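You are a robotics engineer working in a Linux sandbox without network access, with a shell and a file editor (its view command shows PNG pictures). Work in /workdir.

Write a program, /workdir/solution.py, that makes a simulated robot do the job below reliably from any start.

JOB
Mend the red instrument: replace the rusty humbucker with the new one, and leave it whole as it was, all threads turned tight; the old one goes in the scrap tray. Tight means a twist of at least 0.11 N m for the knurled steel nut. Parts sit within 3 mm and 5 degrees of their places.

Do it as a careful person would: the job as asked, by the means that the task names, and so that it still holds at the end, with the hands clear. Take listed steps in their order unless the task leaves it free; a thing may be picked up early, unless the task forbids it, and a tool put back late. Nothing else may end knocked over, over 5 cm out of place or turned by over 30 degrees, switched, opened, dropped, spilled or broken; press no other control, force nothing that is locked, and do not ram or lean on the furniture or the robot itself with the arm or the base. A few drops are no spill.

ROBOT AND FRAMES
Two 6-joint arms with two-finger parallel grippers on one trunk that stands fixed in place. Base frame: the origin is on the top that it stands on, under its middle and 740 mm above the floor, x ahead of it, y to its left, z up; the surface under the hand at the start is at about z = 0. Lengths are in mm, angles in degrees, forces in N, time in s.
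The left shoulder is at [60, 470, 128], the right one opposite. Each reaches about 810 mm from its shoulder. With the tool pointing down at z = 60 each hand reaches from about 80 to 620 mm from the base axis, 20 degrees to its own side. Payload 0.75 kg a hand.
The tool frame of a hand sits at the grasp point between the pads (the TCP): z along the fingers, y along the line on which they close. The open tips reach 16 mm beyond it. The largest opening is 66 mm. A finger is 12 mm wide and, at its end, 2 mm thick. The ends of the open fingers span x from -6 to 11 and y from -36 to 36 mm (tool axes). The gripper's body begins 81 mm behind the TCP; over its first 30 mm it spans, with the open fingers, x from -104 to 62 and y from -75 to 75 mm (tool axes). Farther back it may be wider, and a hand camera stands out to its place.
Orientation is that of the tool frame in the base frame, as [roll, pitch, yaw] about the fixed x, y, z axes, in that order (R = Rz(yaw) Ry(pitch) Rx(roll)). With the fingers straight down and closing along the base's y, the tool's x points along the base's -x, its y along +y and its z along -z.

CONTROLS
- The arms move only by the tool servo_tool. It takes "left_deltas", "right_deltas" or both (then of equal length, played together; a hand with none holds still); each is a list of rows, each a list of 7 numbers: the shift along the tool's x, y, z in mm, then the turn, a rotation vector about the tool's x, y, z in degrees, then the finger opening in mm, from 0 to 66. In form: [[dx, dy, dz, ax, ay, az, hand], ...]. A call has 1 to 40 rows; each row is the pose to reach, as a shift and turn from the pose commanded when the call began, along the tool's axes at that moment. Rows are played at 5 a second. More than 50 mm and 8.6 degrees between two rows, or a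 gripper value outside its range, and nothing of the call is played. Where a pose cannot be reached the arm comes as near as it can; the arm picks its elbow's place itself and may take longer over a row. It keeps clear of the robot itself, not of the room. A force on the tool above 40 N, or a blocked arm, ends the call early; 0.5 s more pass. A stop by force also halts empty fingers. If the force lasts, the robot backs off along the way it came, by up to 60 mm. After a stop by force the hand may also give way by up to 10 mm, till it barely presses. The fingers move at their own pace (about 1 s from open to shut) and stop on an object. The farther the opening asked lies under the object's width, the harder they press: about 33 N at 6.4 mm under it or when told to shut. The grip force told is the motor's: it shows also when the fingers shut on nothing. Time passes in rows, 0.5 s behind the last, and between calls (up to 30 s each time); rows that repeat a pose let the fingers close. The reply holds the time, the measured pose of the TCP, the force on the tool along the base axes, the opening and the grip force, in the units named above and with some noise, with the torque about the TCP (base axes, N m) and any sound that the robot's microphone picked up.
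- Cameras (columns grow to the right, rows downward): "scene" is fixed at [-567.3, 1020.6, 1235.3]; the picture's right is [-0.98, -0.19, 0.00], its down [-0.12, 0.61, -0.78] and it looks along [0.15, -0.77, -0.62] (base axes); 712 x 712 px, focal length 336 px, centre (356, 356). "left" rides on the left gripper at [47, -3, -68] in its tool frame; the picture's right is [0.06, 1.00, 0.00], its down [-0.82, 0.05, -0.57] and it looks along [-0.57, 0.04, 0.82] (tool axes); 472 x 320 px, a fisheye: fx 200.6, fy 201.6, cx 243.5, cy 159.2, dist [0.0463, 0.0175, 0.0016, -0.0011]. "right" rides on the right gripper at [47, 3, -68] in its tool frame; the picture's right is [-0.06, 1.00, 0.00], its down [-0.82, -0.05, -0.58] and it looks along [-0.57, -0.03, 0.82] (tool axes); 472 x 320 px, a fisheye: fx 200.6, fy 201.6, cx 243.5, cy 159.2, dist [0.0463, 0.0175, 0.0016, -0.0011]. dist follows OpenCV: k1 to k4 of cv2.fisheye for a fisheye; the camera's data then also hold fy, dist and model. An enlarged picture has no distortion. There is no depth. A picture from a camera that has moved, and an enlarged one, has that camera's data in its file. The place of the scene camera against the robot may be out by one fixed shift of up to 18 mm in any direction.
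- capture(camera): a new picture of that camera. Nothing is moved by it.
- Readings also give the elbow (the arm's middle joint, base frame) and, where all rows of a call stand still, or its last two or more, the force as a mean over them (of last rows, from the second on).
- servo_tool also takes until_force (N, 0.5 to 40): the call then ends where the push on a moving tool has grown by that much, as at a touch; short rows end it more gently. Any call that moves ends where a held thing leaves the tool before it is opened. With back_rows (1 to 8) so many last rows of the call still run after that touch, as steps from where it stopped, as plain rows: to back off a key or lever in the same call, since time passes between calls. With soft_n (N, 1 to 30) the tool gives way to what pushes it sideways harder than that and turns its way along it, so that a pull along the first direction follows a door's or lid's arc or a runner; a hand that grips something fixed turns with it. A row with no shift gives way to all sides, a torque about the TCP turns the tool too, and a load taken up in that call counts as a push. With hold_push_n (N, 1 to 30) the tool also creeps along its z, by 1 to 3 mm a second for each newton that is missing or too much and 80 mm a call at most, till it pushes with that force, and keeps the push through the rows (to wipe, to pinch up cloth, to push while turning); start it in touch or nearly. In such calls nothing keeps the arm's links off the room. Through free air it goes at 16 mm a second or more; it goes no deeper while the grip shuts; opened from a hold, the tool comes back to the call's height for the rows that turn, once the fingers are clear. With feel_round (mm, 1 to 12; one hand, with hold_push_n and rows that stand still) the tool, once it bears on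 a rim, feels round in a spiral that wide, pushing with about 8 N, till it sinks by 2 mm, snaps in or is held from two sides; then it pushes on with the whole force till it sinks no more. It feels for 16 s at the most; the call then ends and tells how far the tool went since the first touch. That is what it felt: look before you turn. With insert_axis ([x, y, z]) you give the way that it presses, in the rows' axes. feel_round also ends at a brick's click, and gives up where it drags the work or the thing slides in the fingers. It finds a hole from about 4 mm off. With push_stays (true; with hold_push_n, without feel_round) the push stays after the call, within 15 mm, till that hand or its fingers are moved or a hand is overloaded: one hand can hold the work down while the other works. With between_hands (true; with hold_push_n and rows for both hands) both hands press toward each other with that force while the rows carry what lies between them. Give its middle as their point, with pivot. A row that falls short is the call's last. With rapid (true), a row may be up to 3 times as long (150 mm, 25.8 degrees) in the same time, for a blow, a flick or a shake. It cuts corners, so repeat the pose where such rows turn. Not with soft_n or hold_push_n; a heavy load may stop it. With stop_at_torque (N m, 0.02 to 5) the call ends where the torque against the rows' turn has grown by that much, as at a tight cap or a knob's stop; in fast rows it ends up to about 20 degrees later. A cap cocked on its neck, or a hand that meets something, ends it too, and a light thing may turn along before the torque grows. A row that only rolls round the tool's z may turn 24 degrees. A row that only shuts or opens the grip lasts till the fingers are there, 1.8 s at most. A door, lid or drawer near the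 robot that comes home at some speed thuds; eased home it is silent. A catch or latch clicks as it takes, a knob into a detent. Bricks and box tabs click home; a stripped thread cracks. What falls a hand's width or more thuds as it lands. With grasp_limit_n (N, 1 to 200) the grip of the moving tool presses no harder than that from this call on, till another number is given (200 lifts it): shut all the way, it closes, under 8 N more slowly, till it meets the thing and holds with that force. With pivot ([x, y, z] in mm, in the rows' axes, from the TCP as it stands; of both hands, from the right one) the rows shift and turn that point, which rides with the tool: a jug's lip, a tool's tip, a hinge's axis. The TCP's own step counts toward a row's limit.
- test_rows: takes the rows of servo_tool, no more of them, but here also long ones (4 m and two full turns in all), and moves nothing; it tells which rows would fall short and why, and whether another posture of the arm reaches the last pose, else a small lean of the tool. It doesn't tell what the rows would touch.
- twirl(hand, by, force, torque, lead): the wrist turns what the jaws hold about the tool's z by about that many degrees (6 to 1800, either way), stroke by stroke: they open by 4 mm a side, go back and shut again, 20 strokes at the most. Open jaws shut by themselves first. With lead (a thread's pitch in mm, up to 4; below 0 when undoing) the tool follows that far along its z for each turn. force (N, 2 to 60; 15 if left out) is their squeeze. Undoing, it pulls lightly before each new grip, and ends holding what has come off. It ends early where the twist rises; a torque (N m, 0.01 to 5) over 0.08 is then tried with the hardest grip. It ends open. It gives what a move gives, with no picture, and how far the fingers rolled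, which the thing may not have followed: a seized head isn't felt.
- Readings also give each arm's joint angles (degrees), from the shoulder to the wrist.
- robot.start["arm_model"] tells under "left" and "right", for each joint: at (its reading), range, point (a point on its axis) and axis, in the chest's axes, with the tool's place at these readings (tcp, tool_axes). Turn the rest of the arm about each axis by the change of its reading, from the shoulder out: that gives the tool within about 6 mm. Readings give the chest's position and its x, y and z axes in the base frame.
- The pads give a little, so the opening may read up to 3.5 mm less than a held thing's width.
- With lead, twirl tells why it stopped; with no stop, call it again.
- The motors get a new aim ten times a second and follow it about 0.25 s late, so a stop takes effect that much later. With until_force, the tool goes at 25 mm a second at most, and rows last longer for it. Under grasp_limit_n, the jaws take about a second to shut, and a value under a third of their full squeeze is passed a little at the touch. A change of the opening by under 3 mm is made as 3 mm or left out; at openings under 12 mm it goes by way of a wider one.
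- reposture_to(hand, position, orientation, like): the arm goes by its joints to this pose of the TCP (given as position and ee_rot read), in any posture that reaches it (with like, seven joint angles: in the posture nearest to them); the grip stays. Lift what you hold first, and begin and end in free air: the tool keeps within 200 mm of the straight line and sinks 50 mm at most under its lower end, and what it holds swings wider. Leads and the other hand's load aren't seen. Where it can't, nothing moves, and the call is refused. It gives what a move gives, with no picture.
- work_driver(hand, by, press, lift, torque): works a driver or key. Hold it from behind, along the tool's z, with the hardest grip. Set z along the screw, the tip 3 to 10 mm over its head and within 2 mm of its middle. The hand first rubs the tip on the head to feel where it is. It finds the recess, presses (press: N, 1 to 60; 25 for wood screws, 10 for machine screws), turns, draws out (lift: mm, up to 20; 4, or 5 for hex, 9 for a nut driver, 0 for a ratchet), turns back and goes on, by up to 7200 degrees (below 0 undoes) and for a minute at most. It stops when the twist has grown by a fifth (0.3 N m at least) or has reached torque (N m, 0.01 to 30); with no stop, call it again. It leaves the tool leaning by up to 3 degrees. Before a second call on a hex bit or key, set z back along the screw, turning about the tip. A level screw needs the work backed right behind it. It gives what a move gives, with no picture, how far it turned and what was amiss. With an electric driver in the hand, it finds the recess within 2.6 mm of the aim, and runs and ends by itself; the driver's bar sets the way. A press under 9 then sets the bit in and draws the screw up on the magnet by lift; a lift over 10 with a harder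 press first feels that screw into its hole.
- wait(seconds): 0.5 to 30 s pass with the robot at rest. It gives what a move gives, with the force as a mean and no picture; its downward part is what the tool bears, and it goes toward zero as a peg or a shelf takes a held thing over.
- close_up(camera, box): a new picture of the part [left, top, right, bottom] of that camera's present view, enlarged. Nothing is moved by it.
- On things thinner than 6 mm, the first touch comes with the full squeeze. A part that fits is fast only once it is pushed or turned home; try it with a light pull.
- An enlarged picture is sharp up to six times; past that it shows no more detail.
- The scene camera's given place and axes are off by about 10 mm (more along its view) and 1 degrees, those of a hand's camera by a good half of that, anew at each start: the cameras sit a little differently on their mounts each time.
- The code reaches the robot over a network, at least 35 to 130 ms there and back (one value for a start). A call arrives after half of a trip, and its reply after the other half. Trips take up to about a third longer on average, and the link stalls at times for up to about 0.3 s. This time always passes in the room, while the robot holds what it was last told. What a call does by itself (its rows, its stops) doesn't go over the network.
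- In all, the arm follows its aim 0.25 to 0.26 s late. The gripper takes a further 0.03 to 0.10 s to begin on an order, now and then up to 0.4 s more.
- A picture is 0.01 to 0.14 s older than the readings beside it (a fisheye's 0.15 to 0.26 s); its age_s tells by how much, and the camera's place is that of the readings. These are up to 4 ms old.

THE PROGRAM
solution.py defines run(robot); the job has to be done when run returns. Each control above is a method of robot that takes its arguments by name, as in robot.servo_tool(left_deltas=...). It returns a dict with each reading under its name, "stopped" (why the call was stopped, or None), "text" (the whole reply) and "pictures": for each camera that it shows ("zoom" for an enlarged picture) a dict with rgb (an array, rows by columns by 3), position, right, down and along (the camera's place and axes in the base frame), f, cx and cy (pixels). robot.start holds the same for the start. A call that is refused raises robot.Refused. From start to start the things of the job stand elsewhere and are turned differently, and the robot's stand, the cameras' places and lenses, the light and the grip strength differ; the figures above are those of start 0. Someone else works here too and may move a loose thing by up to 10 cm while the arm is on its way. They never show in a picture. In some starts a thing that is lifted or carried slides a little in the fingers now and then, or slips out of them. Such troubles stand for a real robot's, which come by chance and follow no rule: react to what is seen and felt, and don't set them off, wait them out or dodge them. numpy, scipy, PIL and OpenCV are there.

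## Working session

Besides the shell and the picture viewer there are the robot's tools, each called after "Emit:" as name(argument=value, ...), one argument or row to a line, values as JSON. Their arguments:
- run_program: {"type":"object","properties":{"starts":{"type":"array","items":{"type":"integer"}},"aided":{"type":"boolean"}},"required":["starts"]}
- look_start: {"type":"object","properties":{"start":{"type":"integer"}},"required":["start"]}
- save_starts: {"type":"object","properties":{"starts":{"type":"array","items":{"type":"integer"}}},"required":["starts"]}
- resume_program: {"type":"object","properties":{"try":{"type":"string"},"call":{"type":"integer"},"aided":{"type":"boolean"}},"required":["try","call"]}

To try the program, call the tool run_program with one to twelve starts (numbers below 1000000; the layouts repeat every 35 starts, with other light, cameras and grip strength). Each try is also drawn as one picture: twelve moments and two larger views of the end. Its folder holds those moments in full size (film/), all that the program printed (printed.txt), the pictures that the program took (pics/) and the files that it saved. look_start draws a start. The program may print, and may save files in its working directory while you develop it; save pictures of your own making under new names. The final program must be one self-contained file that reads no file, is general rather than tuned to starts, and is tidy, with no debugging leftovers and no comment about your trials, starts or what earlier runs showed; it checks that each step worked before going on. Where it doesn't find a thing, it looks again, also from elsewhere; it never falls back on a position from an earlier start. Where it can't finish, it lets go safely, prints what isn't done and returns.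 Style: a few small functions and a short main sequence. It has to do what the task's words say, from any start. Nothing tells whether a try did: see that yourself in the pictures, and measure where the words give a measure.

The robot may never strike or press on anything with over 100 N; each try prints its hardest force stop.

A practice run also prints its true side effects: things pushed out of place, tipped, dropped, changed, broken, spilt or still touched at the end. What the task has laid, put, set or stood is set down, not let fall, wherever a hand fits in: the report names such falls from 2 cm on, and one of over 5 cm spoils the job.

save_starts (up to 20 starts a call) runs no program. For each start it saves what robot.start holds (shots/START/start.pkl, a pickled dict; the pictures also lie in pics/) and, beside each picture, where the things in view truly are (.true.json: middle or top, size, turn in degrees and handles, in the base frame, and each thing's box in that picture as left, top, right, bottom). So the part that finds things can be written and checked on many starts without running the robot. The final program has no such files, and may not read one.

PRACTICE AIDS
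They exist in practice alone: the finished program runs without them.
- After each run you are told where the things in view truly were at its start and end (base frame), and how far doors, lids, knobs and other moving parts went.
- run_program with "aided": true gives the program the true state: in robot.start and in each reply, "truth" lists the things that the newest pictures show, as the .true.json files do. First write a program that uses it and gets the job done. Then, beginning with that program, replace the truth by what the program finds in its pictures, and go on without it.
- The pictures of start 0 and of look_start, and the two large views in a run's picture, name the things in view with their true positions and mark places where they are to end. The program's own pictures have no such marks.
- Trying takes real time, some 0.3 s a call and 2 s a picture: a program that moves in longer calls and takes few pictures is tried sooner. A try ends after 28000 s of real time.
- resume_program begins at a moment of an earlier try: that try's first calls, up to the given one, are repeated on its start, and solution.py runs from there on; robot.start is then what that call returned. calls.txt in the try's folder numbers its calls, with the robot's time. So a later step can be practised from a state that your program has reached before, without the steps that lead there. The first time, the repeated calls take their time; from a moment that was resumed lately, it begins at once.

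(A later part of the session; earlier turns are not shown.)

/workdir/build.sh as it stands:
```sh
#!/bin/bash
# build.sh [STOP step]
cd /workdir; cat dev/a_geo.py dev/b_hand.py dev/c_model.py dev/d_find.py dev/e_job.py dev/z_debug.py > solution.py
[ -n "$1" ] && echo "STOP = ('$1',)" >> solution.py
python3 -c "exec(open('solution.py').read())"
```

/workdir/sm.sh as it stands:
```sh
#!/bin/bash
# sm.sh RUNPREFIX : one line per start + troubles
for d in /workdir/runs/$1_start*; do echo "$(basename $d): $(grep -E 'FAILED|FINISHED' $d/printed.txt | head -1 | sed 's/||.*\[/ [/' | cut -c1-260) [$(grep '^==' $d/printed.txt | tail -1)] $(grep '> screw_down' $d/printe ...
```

Emit:
run_program(
  starts=[259,262,263,264,265,266,267,268,269,270,271,272],
  aided=true,
)

```text
start 259: the program ran to its end; ended at 1569 s after 1261 calls; force stops 0; side effects: none; picture: runs/100_start259/film.png
truly, at the start (base frame, mm): new humbucker middle [197.0, -245.0, 14.0], turned -88.0 degrees; scratch plate middle [349.0, 17.0, 58.0], turned -90.0 degrees; knurled steel nut middle [277.0, 65.0, 56.0], turned -90.0 degrees; knurled steel nut middle [270.0, 15.0, 56.0], turned -90.0 degrees; knurled steel nut middle [266.0, -33.0, 56.0], turned -90.0 degrees; dome knob middle [277.0, 65.0, 71.0], turned -90.0 degrees; dome knob middle [270.0, 15.0, 71.0], turned -90.0 degrees; rusty humbucker middle [366.0, -13.0, 50.0], turned -90.0 degrees; scrap tray top [368.0, -344.0, 4.0], turned -68.0 degrees; scrap tray middle [368.0, -344.0, 15.0], turned -68.0 degrees; leaflet middle [628.0, -214.0, 133.0], turned -92.0 degrees; bass tuner middle [202.0, 325.0, 28.0], turned -92.0 degrees; folded teal t-shirt middle [324.0, -648.0, 31.0], turned -89.0 degrees
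truly, at the end (base frame, mm): new humbucker middle [366.0, -13.0, 50.0], turned -90.0 degrees; scratch plate middle [348.0, 16.0, 58.0], turned -90.0 degrees; knurled steel nut middle [277.0, 65.0, 56.0], turned -108.0 degrees; knurled steel nut middle [270.0, 15.0, 56.0], turned -29.0 degrees; knurled steel nut middle [266.0, -33.0, 56.0], turned 139.0 degrees; dome knob middle [277.0, 65.0, 71.0], turned -90.0 degrees; dome knob middle [270.0, 15.0, 71.0], turned -90.0 degrees; rusty humbucker middle [356.0, -351.0, 18.0], turned -159.0 degrees; scrap tray top [368.0, -344.0, 4.0], turned -68.0 degrees; scrap tray middle [368.0, -344.0, 15.0], turned -68.0 degrees; bass tuner middle [202.0, 325.0, 28.0], turned -92.0 degrees; bass tuner middle [204.0, 440.0, 28.0], turned -88.0 degrees; leaflet middle [628.0, -214.0, 133.0], turned -92.0 degrees; bass neck middle [415.0, 566.0, 13.0], turned -90.0 degrees; folded teal t-shirt middle [324.0, -648.0, 31.0], turned -89.0 degrees; folded teal t-shirt middle [327.0, -644.0, 10.0], turned -91.0 degrees

start 262: the program ran to its end; ended at 1469 s after 1159 calls; force stops 0; side effects: none; picture: runs/100_start262/film.png
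truly, at the start (base frame, mm): new humbucker middle [150.0, -329.0, 14.0], turned -108.0 degrees; scratch plate middle [349.0, 17.0, 58.0], turned -90.0 degrees; knurled steel nut middle [277.0, 65.0, 56.0], turned -90.0 degrees; knurled steel nut middle [270.0, 15.0, 56.0], turned -90.0 degrees; knurled steel nut middle [266.0, -33.0, 56.0], turned -90.0 degrees; dome knob middle [277.0, 65.0, 71.0], turned -90.0 degrees; dome knob middle [270.0, 15.0, 71.0], turned -90.0 degrees; rusty humbucker middle [366.0, -13.0, 50.0], turned -90.0 degrees; scrap tray top [343.0, -373.0, 4.0], turned -65.0 degrees; scrap tray middle [343.0, -373.0, 15.0], turned -65.0 degrees; leaflet middle [602.0, -61.0, 133.0], turned -82.0 degrees; bass tuner middle [202.0, 325.0, 28.0], turned -92.0 degrees; folded teal t-shirt middle [324.0, -648.0, 31.0], turned -89.0 degrees; folded teal t-shirt middle [327.0, -644.0, 10.0], turned -91.0 degrees
truly, at the end (base frame, mm): new humbucker middle [366.0, -13.0, 50.0], turned -90.0 degrees; scratch plate middle [349.0, 16.0, 58.0], turned -90.0 degrees; knurled steel nut middle [277.0, 65.0, 56.0], turned -152.0 degrees; knurled steel nut middle [270.0, 15.0, 56.0], turned -109.0 degrees; knurled steel nut middle [266.0, -33.0, 56.0], turned -93.0 degrees; dome knob middle [277.0, 65.0, 71.0], turned -91.0 degrees; dome knob middle [270.0, 15.0, 71.0], turned -96.0 degrees; rusty humbucker middle [331.0, -382.0, 18.0], turned -155.0 degrees; scrap tray top [343.0, -373.0, 4.0], turned -65.0 degrees; scrap tray middle [343.0, -373.0, 15.0], turned -65.0 degrees; bass tuner middle [202.0, 325.0, 28.0], turned -92.0 degrees; bass tuner middle [204.0, 440.0, 28.0], turned -88.0 degrees; bass neck middle [415.0, 566.0, 13.0], turned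 -90.0 degrees; bass tuner middle [201.0, 555.0, 28.0], turned -94.0 degrees; leaflet middle [602.0, -61.0, 133.0], turned -82.0 degrees; folded teal t-shirt middle [324.0, -648.0, 31.0], turned -89.0 degrees

start 263: the program ran to its end; ended at 1644 s after 1492 calls; force stops 0; side effects: none; picture: runs/100_start263/film.png
truly, at the start (base frame, mm): new humbucker middle [61.0, -158.0, 14.0], turned 154.0 degrees; scratch plate middle [349.0, 17.0, 58.0], turned -90.0 degrees; knurled steel nut middle [277.0, 65.0, 56.0], turned -90.0 degrees; knurled steel nut middle [266.0, -33.0, 56.0], turned -90.0 degrees; dome knob middle [277.0, 65.0, 71.0], turned -90.0 degrees; dome knob middle [270.0, 15.0, 71.0], turned -90.0 degrees; rusty humbucker middle [366.0, -13.0, 50.0], turned -90.0 degrees; scrap tray top [320.0, -390.0, 4.0], turned 10.0 degrees; scrap tray middle [320.0, -390.0, 15.0], turned 10.0 degrees; leaflet middle [600.0, -168.0, 133.0], turned -91.0 degrees; bass tuner middle [202.0, 325.0, 28.0], turned -92.0 degrees
truly, at the end (base frame, mm): new humbucker middle [366.0, -13.0, 50.0], turned 90.0 degrees; scratch plate middle [350.0, 17.0, 58.0], turned -90.0 degrees; knurled steel nut middle [277.0, 65.0, 56.0], turned -105.0 degrees; knurled steel nut middle [270.0, 15.0, 56.0], turned -113.0 degrees; knurled steel nut middle [266.0, -33.0, 56.0], turned -92.0 degrees; dome knob middle [277.0, 65.0, 71.0], turned -89.0 degrees; dome knob middle [270.0, 15.0, 71.0], turned -90.0 degrees; rusty humbucker middle [312.0, -389.0, 18.0], turned -169.0 degrees; scrap tray top [320.0, -390.0, 4.0], turned 10.0 degrees; scrap tray middle [320.0, -390.0, 15.0], turned 10.0 degrees; bass tuner middle [202.0, 325.0, 28.0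], turned -92.0 degrees; bass tuner middle [204.0, 440.0, 28.0], turned -88.0 degrees; leaflet middle [600.0, -168.0, 133.0], turned -91.0 degrees; bass neck middle [415.0, 566.0, 13.0], turned -90.0 degrees; bass tuner middle [201.0, 555.0, 28.0], turned -94.0 degrees; folded teal t-shirt middle [324.0, -648.0, 31.0], turned -89.0 degrees

start 264: the program ran to its end; ended at 1501 s after 1257 calls; force stops 0; side effects: none; picture: runs/100_start264/film.png
truly, at the start (base frame, mm): new humbucker middle [193.0, -292.0, 14.0], turned -137.0 degrees; scratch plate middle [349.0, 17.0, 58.0], turned -90.0 degrees; knurled steel nut middle [266.0, -33.0, 56.0], turned -90.0 degrees; dome knob middle [277.0, 65.0, 71.0], turned -90.0 degrees; dome knob middle [270.0, 15.0, 71.0], turned -90.0 degrees; rusty humbucker middle [366.0, -13.0, 50.0], turned -90.0 degrees; scrap tray top [410.0, -386.0, 4.0], turned -97.0 degrees; scrap tray middle [410.0, -386.0, 15.0], turned -97.0 degrees; folded teal t-shirt middle [324.0, -648.0, 31.0], turned -89.0 degrees; folded teal t-shirt middle [327.0, -644.0, 10.0], turned -91.0 degrees; bass tuner middle [202.0, 325.0, 28.0], turned -92.0 degrees; leaflet middle [617.0, -127.0, 133.0], turned -85.0 degrees
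truly, at the end (base frame, mm): new humbucker middle [366.0, -14.0, 50.0], turned -90.0 degrees; scratch plate middle [350.0, 16.0, 58.0], turned -90.0 degrees; knurled steel nut middle [277.0, 65.0, 56.0], turned -102.0 degrees; knurled steel nut middle [270.0, 15.0, 56.0], turned -96.0 degrees; knurled steel nut middle [266.0, -33.0, 56.0], turned -109.0 degrees; dome knob middle [277.0, 65.0, 71.0], turned -79.0 degrees; dome knob middle [270.0, 15.0, 71.0], turned -145.0 degrees; rusty humbucker middle [408.0, -386.0, 18.0], turned 175.0 degrees; scrap tray top [410.0, -386.0, 4.0], turned -97.0 degrees; bass tuner middle [202.0, 325.0, 28.0], turned -92.0 degrees; scrap tray middle [410.0, -386.0, 15.0], turned -97.0 degrees; bass tuner middle [204.0, 440.0, 28.0], turned -88.0 degrees; bass neck middle [415.0, 566.0, 13.0], turned -90.0 degrees; leaflet middle [617.0, -127.0, 133.0], turned -85.0 degrees; bass tuner middle [201.0, 555.0, 28.0], turned -94.0 degrees; folded teal t-shirt middle [324.0, -648.0, 31.0], turned -89.0 degrees

start 265: the program ran to its end; ended at 1496 s after 1280 calls; force stops 0; side effects: none; picture: runs/100_start265/film.png
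truly, at the start (base frame, mm): new humbucker middle [122.0, -244.0, 14.0], turned 13.0 degrees; scratch plate middle [349.0, 17.0, 58.0], turned -90.0 degrees; knurled steel nut middle [270.0, 15.0, 56.0], turned -90.0 degrees; knurled steel nut middle [266.0, -33.0, 56.0], turned -90.0 degrees; dome knob middle [277.0, 65.0, 71.0], turned -90.0 degrees; dome knob middle [270.0, 15.0, 71.0], turned -90.0 degrees; rusty humbucker middle [366.0, -13.0, 50.0], turned -90.0 degrees; scrap tray top [355.0, -352.0, 4.0], turned 168.0 degrees; scrap tray middle [355.0, -352.0, 15.0], turned 168.0 degrees; leaflet middle [610.0, -57.0, 133.0], turned -93.0 degrees; bass tuner middle [202.0, 325.0, 28.0], turned -92.0 degrees; folded teal t-shirt middle [324.0, -648.0, 31.0], turned -89.0 degrees; folded teal t-shirt middle [327.0, -644.0, 10.0], turned -91.0 degrees
truly, at the end (base frame, mm): new humbucker middle [366.0, -13.0, 50.0], turned 90.0 degrees; scratch plate middle [349.0, 16.0, 58.0], turned -90.0 degrees; knurled steel nut middle [277.0, 65.0, 56.0], turned -107.0 degrees; knurled steel nut middle [270.0, 15.0, 56.0], turned -156.0 degrees; knurled steel nut middle [266.0, -33.0, 56.0], turned -107.0 degrees; dome knob middle [277.0, 65.0, 71.0], turned -91.0 degrees; dome knob middle [270.0, 15.0, 71.0], turned -101.0 degrees; rusty humbucker middle [349.0, -347.0, 18.0], turned 168.0 degrees; scrap tray top [356.0, -352.0, 4.0], turned 168.0 degrees; scrap tray middle [356.0, -352.0, 15.0], turned 168.0 degrees; bass tuner middle [202.0, 325.0, 28.0], turned -92.0 degrees; bass tuner middle [204.0, 440.0, 28.0], turned -88.0 degrees; bass neck middle [415.0, 566.0, 13.0], turned -90.0 degrees; bass tuner middle [201.0, 555.0, 28.0], turned -94.0 degrees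; leaflet middle [610.0, -57.0, 133.0], turned -93.0 degrees; folded teal t-shirt middle [324.0, -648.0, 31.0], turned -89.0 degrees

start 266: the program ran to its end; ended at 1538 s after 1215 calls; force stops 0; side effects: none; picture: runs/100_start266/film.png
truly, at the start (base frame, mm): new humbucker middle [256.0, -347.0, 14.0], turned -135.0 degrees; scratch plate middle [349.0, 17.0, 58.0], turned -90.0 degrees; knurled steel nut middle [277.0, 65.0, 56.0], turned -90.0 degrees; knurled steel nut middle [270.0, 15.0, 56.0], turned -90.0 degrees; knurled steel nut middle [266.0, -33.0, 56.0], turned -90.0 degrees; dome knob middle [277.0, 65.0, 71.0], turned -90.0 degrees; dome knob middle [270.0, 15.0, 71.0], turned -90.0 degrees; rusty humbucker middle [366.0, -13.0, 50.0], turned -90.0 degrees; scrap tray top [518.0, -422.0, 4.0], turned -81.0 degrees; scrap tray middle [518.0, -422.0, 15.0], turned -81.0 degrees; leaflet middle [609.0, -71.0, 133.0], turned -91.0 degrees; bass tuner middle [202.0, 325.0, 28.0], turned -92.0 degrees; folded teal t-shirt middle [324.0, -648.0, 31.0], turned -89.0 degrees; folded teal t-shirt middle [327.0, -644.0, 10.0], turned -91.0 degrees
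truly, at the end (base frame, mm): new humbucker middle [366.0, -13.0, 50.0], turned -90.0 degrees; scratch plate middle [348.0, 18.0, 58.0], turned -90.0 degrees; knurled steel nut middle [277.0, 65.0, 56.0], turned -140.0 degrees; knurled steel nut middle [270.0, 15.0, 56.0], turned -91.0 degrees; knurled steel nut middle [266.0, -33.0, 56.0], turned -89.0 degrees; dome knob middle [277.0, 65.0, 71.0], turned -92.0 degrees; dome knob middle [270.0, 15.0, 71.0], turned -91.0 degrees; rusty humbucker middle [504.0, -421.0, 18.0], turned -172.0 degrees; scrap tray top [518.0, -422.0, 4.0], turned -81.0 degrees; bass tuner middle [202.0, 325.0, 28.0], turned -92.0 degrees; bass tuner middle [204.0, 440.0, 28.0], turned -88.0 degrees; scrap tray middle [518.0, -422.0, 15.0], turned -81.0 degrees; bass neck middle [415.0, 566.0, 13.0], turned -90.0 degrees; bass tuner middle [201.0, 555.0, 28.0], turned -94.0 degrees; leaflet middle [609.0, -71.0, 133.0], turned -91.0 degrees; folded teal t-shirt middle [324.0, -648.0, 31.0], turned -89.0 degrees

start 267: the program ran to its end; ended at 1495 s after 1218 calls; force stops 0; side effects: none; picture: runs/100_start267/film.png
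truly, at the start (base frame, mm): new humbucker middle [160.0, -305.0, 14.0], turned -173.0 degrees; scratch plate middle [349.0, 17.0, 58.0], turned -90.0 degrees; knurled steel nut middle [277.0, 65.0, 56.0], turned -90.0 degrees; knurled steel nut middle [270.0, 15.0, 56.0], turned -90.0 degrees; knurled steel nut middle [266.0, -33.0, 56.0], turned -90.0 degrees; dome knob middle [277.0, 65.0, 71.0], turned -90.0 degrees; dome knob middle [270.0, 15.0, 71.0], turned -90.0 degrees; rusty humbucker middle [366.0, -13.0, 50.0], turned -90.0 degrees; scrap tray top [382.0, -352.0, 4.0], turned -70.0 degrees; scrap tray middle [382.0, -352.0, 15.0], turned -70.0 degrees; leaflet middle [609.0, -187.0, 133.0], turned -86.0 degrees; bass tuner middle [202.0, 325.0, 28.0], turned -92.0 degrees
truly, at the end (base frame, mm): new humbucker middle [366.0, -13.0, 50.0], turned -90.0 degrees; scratch plate middle [349.0, 16.0, 58.0], turned -90.0 degrees; knurled steel nut middle [277.0, 65.0, 56.0], turned -18.0 degrees; knurled steel nut middle [270.0, 15.0, 56.0], turned -111.0 degrees; knurled steel nut middle [266.0, -33.0, 56.0], turned -93.0 degrees; dome knob middle [277.0, 65.0, 71.0], turned -91.0 degrees; dome knob middle [270.0, 15.0, 71.0], turned -87.0 degrees; rusty humbucker middle [378.0, -348.0, 18.0], turned -158.0 degrees; scrap tray top [382.0, -352.0, 4.0], turned -70.0 degrees; scrap tray middle [382.0, -352.0, 15.0], turned -70.0 degrees; bass tuner middle [202.0, 325.0, 28.0], turned -92.0 degrees; bass tuner middle [204.0, 440.0, 28.0], turned -88.0 degrees; leaflet middle [609.0, -187.0, 133.0], turned -86.0 degrees; bass neck middle [415.0, 566.0, 13.0], turned -90.0 degrees; bass tuner middle [201.0, 555.0, 28.0], turned -94.0 degrees; folded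 teal t-shirt middle [324.0, -648.0, 31.0], turned -89.0 degrees

start 268: the program ran to its end; ended at 1532 s after 1250 calls; force stops 0; side effects: none; picture: runs/100_start268/film.png
truly, at the start (base frame, mm): new humbucker middle [178.0, -193.0, 14.0], turned -15.0 degrees; scratch plate middle [349.0, 17.0, 58.0], turned -90.0 degrees; knurled steel nut middle [277.0, 65.0, 56.0], turned -90.0 degrees; knurled steel nut middle [270.0, 15.0, 56.0], turned -90.0 degrees; knurled steel nut middle [266.0, -33.0, 56.0], turned -90.0 degrees; dome knob middle [277.0, 65.0, 71.0], turned -90.0 degrees; dome knob middle [270.0, 15.0, 71.0], turned -90.0 degrees; rusty humbucker middle [366.0, -13.0, 50.0], turned -90.0 degrees; scrap tray top [377.0, -407.0, 4.0], turned -102.0 degrees; scrap tray middle [377.0, -407.0, 15.0], turned -102.0 degrees; leaflet middle [612.0, -87.0, 133.0], turned -93.0 degrees; bass tuner middle [202.0, 325.0, 28.0], turned -92.0 degrees; folded teal t-shirt middle [324.0, -648.0, 31.0], turned -89.0 degrees
truly, at the end (base frame, mm): new humbucker middle [366.0, -13.0, 50.0], turned -90.0 degrees; scratch plate middle [349.0, 17.0, 58.0], turned -90.0 degrees; knurled steel nut middle [277.0, 65.0, 56.0], turned -97.0 degrees; knurled steel nut middle [270.0, 15.0, 56.0], turned -59.0 degrees; knurled steel nut middle [266.0, -33.0, 56.0], turned -94.0 degrees; dome knob middle [277.0, 65.0, 71.0], turned -88.0 degrees; dome knob middle [270.0, 15.0, 71.0], turned -89.0 degrees; rusty humbucker middle [372.0, -401.0, 18.0], turned 169.0 degrees; scrap tray top [377.0, -407.0, 4.0], turned -102.0 degrees; bass tuner middle [202.0, 325.0, 28.0], turned -92.0 degrees; scrap tray middle [377.0, -407.0,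 15.0], turned -102.0 degrees; bass tuner middle [204.0, 440.0, 28.0], turned -88.0 degrees; bass neck middle [415.0, 566.0, 13.0], turned -90.0 degrees; leaflet middle [612.0, -87.0, 133.0], turned -93.0 degrees; bass tuner middle [201.0, 555.0, 28.0], turned -94.0 degrees; folded teal t-shirt middle [324.0, -648.0, 31.0], turned -89.0 degrees

start 269: the program ran to its end; ended at 1524 s after 1402 calls; force stops 0; side effects: none; picture: runs/100_start269/film.png
truly, at the start (base frame, mm): new humbucker middle [165.0, -306.0, 14.0], turned -22.0 degrees; scratch plate middle [349.0, 17.0, 58.0], turned -90.0 degrees; knurled steel nut middle [277.0, 65.0, 56.0], turned -90.0 degrees; knurled steel nut middle [270.0, 15.0, 56.0], turned -90.0 degrees; knurled steel nut middle [266.0, -33.0, 56.0], turned -90.0 degrees; dome knob middle [277.0, 65.0, 71.0], turned -90.0 degrees; dome knob middle [270.0, 15.0, 71.0], turned -90.0 degrees; rusty humbucker middle [366.0, -13.0, 50.0], turned -90.0 degrees; scrap tray top [310.0, -365.0, 4.0], turned -85.0 degrees; scrap tray middle [310.0, -365.0, 15.0], turned -85.0 degrees; leaflet middle [615.0, -94.0, 133.0], turned -87.0 degrees; bass tuner middle [202.0, 325.0, 28.0], turned -92.0 degrees; folded teal t-shirt middle [324.0, -648.0, 31.0], turned -89.0 degrees; folded teal t-shirt middle [327.0, -644.0, 10.0], turned -91.0 degrees
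truly, at the end (base frame, mm): new humbucker middle [366.0, -13.0, 50.0], turned -90.0 degrees; scratch plate middle [350.0, 16.0, 58.0], turned -90.0 degrees; knurled steel nut middle [277.0, 65.0, 56.0], turned -139.0 degrees; knurled steel nut middle [270.0, 15.0, 56.0], turned -92.0 degrees; knurled steel nut middle [266.0, -33.0, 56.0], turned -91.0 degrees; dome knob middle [277.0, 65.0, 71.0], turned -1.0 degrees; dome knob middle [270.0, 15.0, 71.0], turned -100.0 degrees; rusty humbucker middle [299.0, -369.0, 18.0], turned -176.0 degrees; scrap tray top [310.0, -365.0, 4.0], turned -85.0 degrees; scrap tray middle [310.0, -365.0, 15.0], turned -85.0 degrees; bass tuner middle [202.0, 325.0, 28.0], turned -92.0 degrees; bass tuner middle [204.0, 440.0, 28.0], turned -88.0 degrees; bass neck middle [415.0, 566.0, 13.0], turned -90.0 degrees; leaflet middle [615.0, -94.0, 133.0], turned -87.0 degrees; bass tuner middle [201.0, 555.0, 28.0], turned -94.0 degrees; folded teal t-shirt middle [324.0, -648.0, 31.0], turned -89.0 degrees

start 270: the program ran to its end; ended at 1575 s after 1258 calls; force stops 0; side effects: none; picture: runs/100_start270/film.png
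truly, at the start (base frame, mm): new humbucker middle [277.0, -338.0, 14.0], turned -149.0 degrees; scratch plate middle [349.0, 17.0, 58.0], turned -90.0 degrees; knurled steel nut middle [277.0, 65.0, 56.0], turned -90.0 degrees; knurled steel nut middle [270.0, 15.0, 56.0], turned -90.0 degrees; knurled steel nut middle [266.0, -33.0, 56.0], turned -90.0 degrees; dome knob middle [277.0, 65.0, 71.0], turned -90.0 degrees; dome knob middle [270.0, 15.0, 71.0], turned -90.0 degrees; rusty humbucker middle [366.0, -13.0, 50.0], turned -90.0 degrees; scrap tray top [400.0, -414.0, 4.0], turned -89.0 degrees; scrap tray middle [400.0, -414.0, 15.0], turned -89.0 degrees; bass neck middle [415.0, 566.0, 13.0], turned -90.0 degrees; bass tuner middle [204.0, 440.0, 28.0], turned -88.0 degrees; bass tuner middle [201.0, 555.0, 28.0], turned -94.0 degrees; bass tuner middle [202.0, 325.0, 28.0], turned -92.0 degrees; folded teal t-shirt middle [324.0, -648.0, 31.0], turned -89.0 degrees; folded teal t-shirt middle [327.0, -644.0, 10.0], turned -91.0 degrees
truly, at the end (base frame, mm): new humbucker middle [366.0, -13.0, 50.0], turned -90.0 degrees; scratch plate middle [350.0, 16.0, 58.0], turned -90.0 degrees; knurled steel nut middle [277.0, 65.0, 56.0], turned -97.0 degrees; knurled steel nut middle [270.0, 15.0, 56.0], turned -77.0 degrees; knurled steel nut middle [266.0, -33.0, 56.0], turned -89.0 degrees; dome knob middle [277.0, 65.0, 71.0], turned -85.0 degrees; dome knob middle [270.0, 15.0, 71.0], turned -75.0 degrees; rusty humbucker middle [387.0, -418.0, 18.0], turned -179.0 degrees; scrap tray top [400.0, -414.0, 4.0], turned -89.0 degrees; bass tuner middle [202.0, 325.0, 28.0], turned -92.0 degrees; scrap tray middle [400.0, -414.0, 15.0], turned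 -89.0 degrees; bass tuner middle [204.0, 440.0, 28.0], turned -88.0 degrees; leaflet middle [600.0, -157.0, 133.0], turned -90.0 degrees; bass neck middle [415.0, 566.0, 13.0], turned -90.0 degrees; bass tuner middle [201.0, 555.0, 28.0], turned -94.0 degrees; folded teal t-shirt middle [324.0, -648.0, 31.0], turned -89.0 degrees

start 271: the program ran to its end; ended at 1532 s after 1274 calls; force stops 0; side effects: none; picture: runs/100_start271/film.png
truly, at the start (base frame, mm): new humbucker middle [131.0, -136.0, 14.0], turned -167.0 degrees; scratch plate middle [349.0, 17.0, 58.0], turned -90.0 degrees; knurled steel nut middle [277.0, 65.0, 56.0], turned -90.0 degrees; knurled steel nut middle [270.0, 15.0, 56.0], turned -90.0 degrees; knurled steel nut middle [266.0, -33.0, 56.0], turned -90.0 degrees; dome knob middle [277.0, 65.0, 71.0], turned -90.0 degrees; dome knob middle [270.0, 15.0, 71.0], turned -90.0 degrees; rusty humbucker middle [366.0, -13.0, 50.0], turned -90.0 degrees; scrap tray top [400.0, -354.0, 4.0], turned -57.0 degrees; scrap tray middle [400.0, -354.0, 15.0], turned -57.0 degrees; leaflet middle [620.0, -129.0, 133.0], turned -93.0 degrees; folded teal t-shirt middle [324.0, -648.0, 31.0], turned -89.0 degrees; folded teal t-shirt middle [327.0, -644.0, 10.0], turned -91.0 degrees; bass tuner middle [202.0, 325.0, 28.0], turned -92.0 degrees
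truly, at the end (base frame, mm): new humbucker middle [366.0, -13.0, 50.0], turned 90.0 degrees; scratch plate middle [349.0, 16.0, 58.0], turned -90.0 degrees; knurled steel nut middle [277.0, 65.0, 56.0], turned -114.0 degrees; knurled steel nut middle [270.0, 15.0, 56.0], turned -94.0 degrees; knurled steel nut middle [266.0, -33.0, 56.0], turned -169.0 degrees; dome knob middle [277.0, 65.0, 71.0], turned -91.0 degrees; dome knob middle [270.0, 15.0, 71.0], turned -93.0 degrees; rusty humbucker middle [386.0, -366.0, 18.0], turned -149.0 degrees; scrap tray top [400.0, -354.0, 4.0], turned -57.0 degrees; bass tuner middle [202.0, 325.0, 28.0], turned -92.0 degrees; scrap tray middle [400.0, -354.0, 15.0], turned -57.0 degrees; bass tuner middle [204.0, 440.0, 28.0], turned -88.0 degrees; leaflet middle [620.0, -129.0, 133.0], turned -93.0 degrees; bass neck middle [415.0, 566.0, 13.0], turned -90.0 degrees; bass tuner middle [201.0, 555.0, 28.0], turned -94.0 degrees; folded teal t-shirt middle [324.0, -648.0, 31.0], turned -89.0 degrees

start 272: the program ran to its end; ended at 1445 s after 1197 calls; force stops 0; side effects: none; picture: runs/100_start272/film.png
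truly, at the start (base frame, mm): new humbucker middle [191.0, 10.0, 14.0], turned -4.0 degrees; scratch plate middle [349.0, 17.0, 58.0], turned -90.0 degrees; knurled steel nut middle [270.0, 15.0, 56.0], turned -90.0 degrees; knurled steel nut middle [266.0, -33.0, 56.0], turned -90.0 degrees; dome knob middle [277.0, 65.0, 71.0], turned -90.0 degrees; dome knob middle [270.0, 15.0, 71.0], turned -90.0 degrees; rusty humbucker middle [366.0, -13.0, 50.0], turned -90.0 degrees; scrap tray top [204.0, -309.0, 4.0], turned 125.0 degrees; scrap tray middle [204.0, -309.0, 15.0], turned 125.0 degrees; leaflet middle [605.0, -102.0, 133.0], turned -87.0 degrees; bass tuner middle [202.0, 325.0, 28.0], turned -92.0 degrees; folded teal t-shirt middle [324.0, -648.0, 31.0], turned -89.0 degrees; folded teal t-shirt middle [327.0, -644.0, 10.0], turned -91.0 degrees; bass tuner middle [204.0, 440.0, 28.0], turned -88.0 degrees
truly, at the end (base frame, mm): new humbucker middle [366.0, -13.0, 50.0], turned -90.0 degrees; scratch plate middle [349.0, 16.0, 58.0], turned -91.0 degrees; knurled steel nut middle [277.0, 65.0, 56.0], turned -90.0 degrees; knurled steel nut middle [270.0, 15.0, 56.0], turned -90.0 degrees; knurled steel nut middle [266.0, -33.0, 56.0], turned 103.0 degrees; dome knob middle [277.0, 65.0, 71.0], turned -91.0 degrees; dome knob middle [270.0, 15.0, 71.0], turned 1.0 degrees; rusty humbucker middle [195.0, -316.0, 18.0], turned -145.0 degrees; scrap tray top [204.0, -309.0, 4.0], turned 125.0 degrees; scrap tray middle [204.0, -309.0, 15.0], turned 125.0 degrees; bass tuner middle [202.0, 325.0, 28.0], turned -92.0 degrees; bass tuner middle [204.0, 440.0, 28.0], turned -88.0 degrees; bass neck middle [415.0, 566.0, 13.0], turned -90.0 degrees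; leaflet middle [605.0, -102.0, 133.0], turned -87.0 degrees; bass tuner middle [201.0, 555.0, 28.0], turned -94.0 degrees; folded teal t-shirt middle [324.0, -648.0, 31.0], turned -89.0 degrees
```

```bash
cd /workdir && cp solution_099.py solution.py; ./sm.sh 100 | cut -c1-220
```

```text
100_start259: FINISHED [== clear call 1252] 0.155 0.200 0.190  2 snaps 
100_start262: FINISHED [== clear call 1150] 0.185 0.205 0.185  2 snaps 
100_start263: FINISHED [== clear call 1483] 0.185 0.185 0.160  2 snaps 
100_start264: FINISHED [== clear call 1248] 0.190 0.200 0.190  2 snaps 
 knob1  knob is not where it was
 knob1 found [201.4 172.6 2.4 -1.3 1. ] mid [201. 172. 11.] true [([206, 179, 9], -139, 0, [0, 18])]
100_start265: FINISHED [== clear call 1271] 0.185 0.180 0.155  2 snaps 
100_start266: FINISHED [== clear call 1206] 0.145 0.205 0.185  2 snaps 
 new  new humbucker is not where it was
 new found [ 305.7 -361. 2.4 -219.3 1.1] mid [ 306. -361. 15.] true [([304, -364, 14], -130, 0, [0, 27])]
100_start267: FINISHED [== clear call 1209] 0.170 0.195 0.190  2 snaps 
 new  new humbucker is not where it was
 new found [ 195.4 -249.9 0.2 -269.5 0.3] mid [ 195. -250. 13.] true [([198, -262, 14], -178, 0, [0, 27])]
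 knob1 found [203. 191.4 1.2 0.1 0.7] mid [203. 191. 10.] true [([196, 183, 9], -88, 0, [0, 18])]
100_start268: FINISHED [== clear call 1241] 0.190 0.190 0.190  2 snaps 
 nut2  nut is not where it was
 nut2 found [141.7 285.6 0.2 0.1 1.7] mid [142. 286. 4.] true [([148, 294, 4], -61, 0, [0, 8])]
100_start269: FINISHED [== clear call 1393] 0.190 0.190 0.190  2 snaps 
 pull1 found [269.8 14.4 63.4 0.2 0.8] mid [270. 14. 72.] true [([270, 15, 72], -94, 0, [63, 81])]
 knob0 found [ 272.7 106. 67. -174.6 177.2] mid [272. 106. 58.] true [([273, 105, 59], 89, 180, [50, 68])]
100_start270: FINISHED [== clear call 1249] 0.205 0.190 0.200  2 snaps 
 lift found [339.3 126.7 -12.5 8.9 21.8] mid [333. 168. 34.] true [([330, 176, 37], -80, 22, [-21, 95])]
100_start271: FINISHED [== clear call 1265] 0.190 0.185 0.185  2 snaps 
100_start272: FINISHED [== clear call 1194] 0.185 0.180 0.160  2 snaps 
```

```bash
cd /workdir
./build.sh
```

```text
(no output)
```

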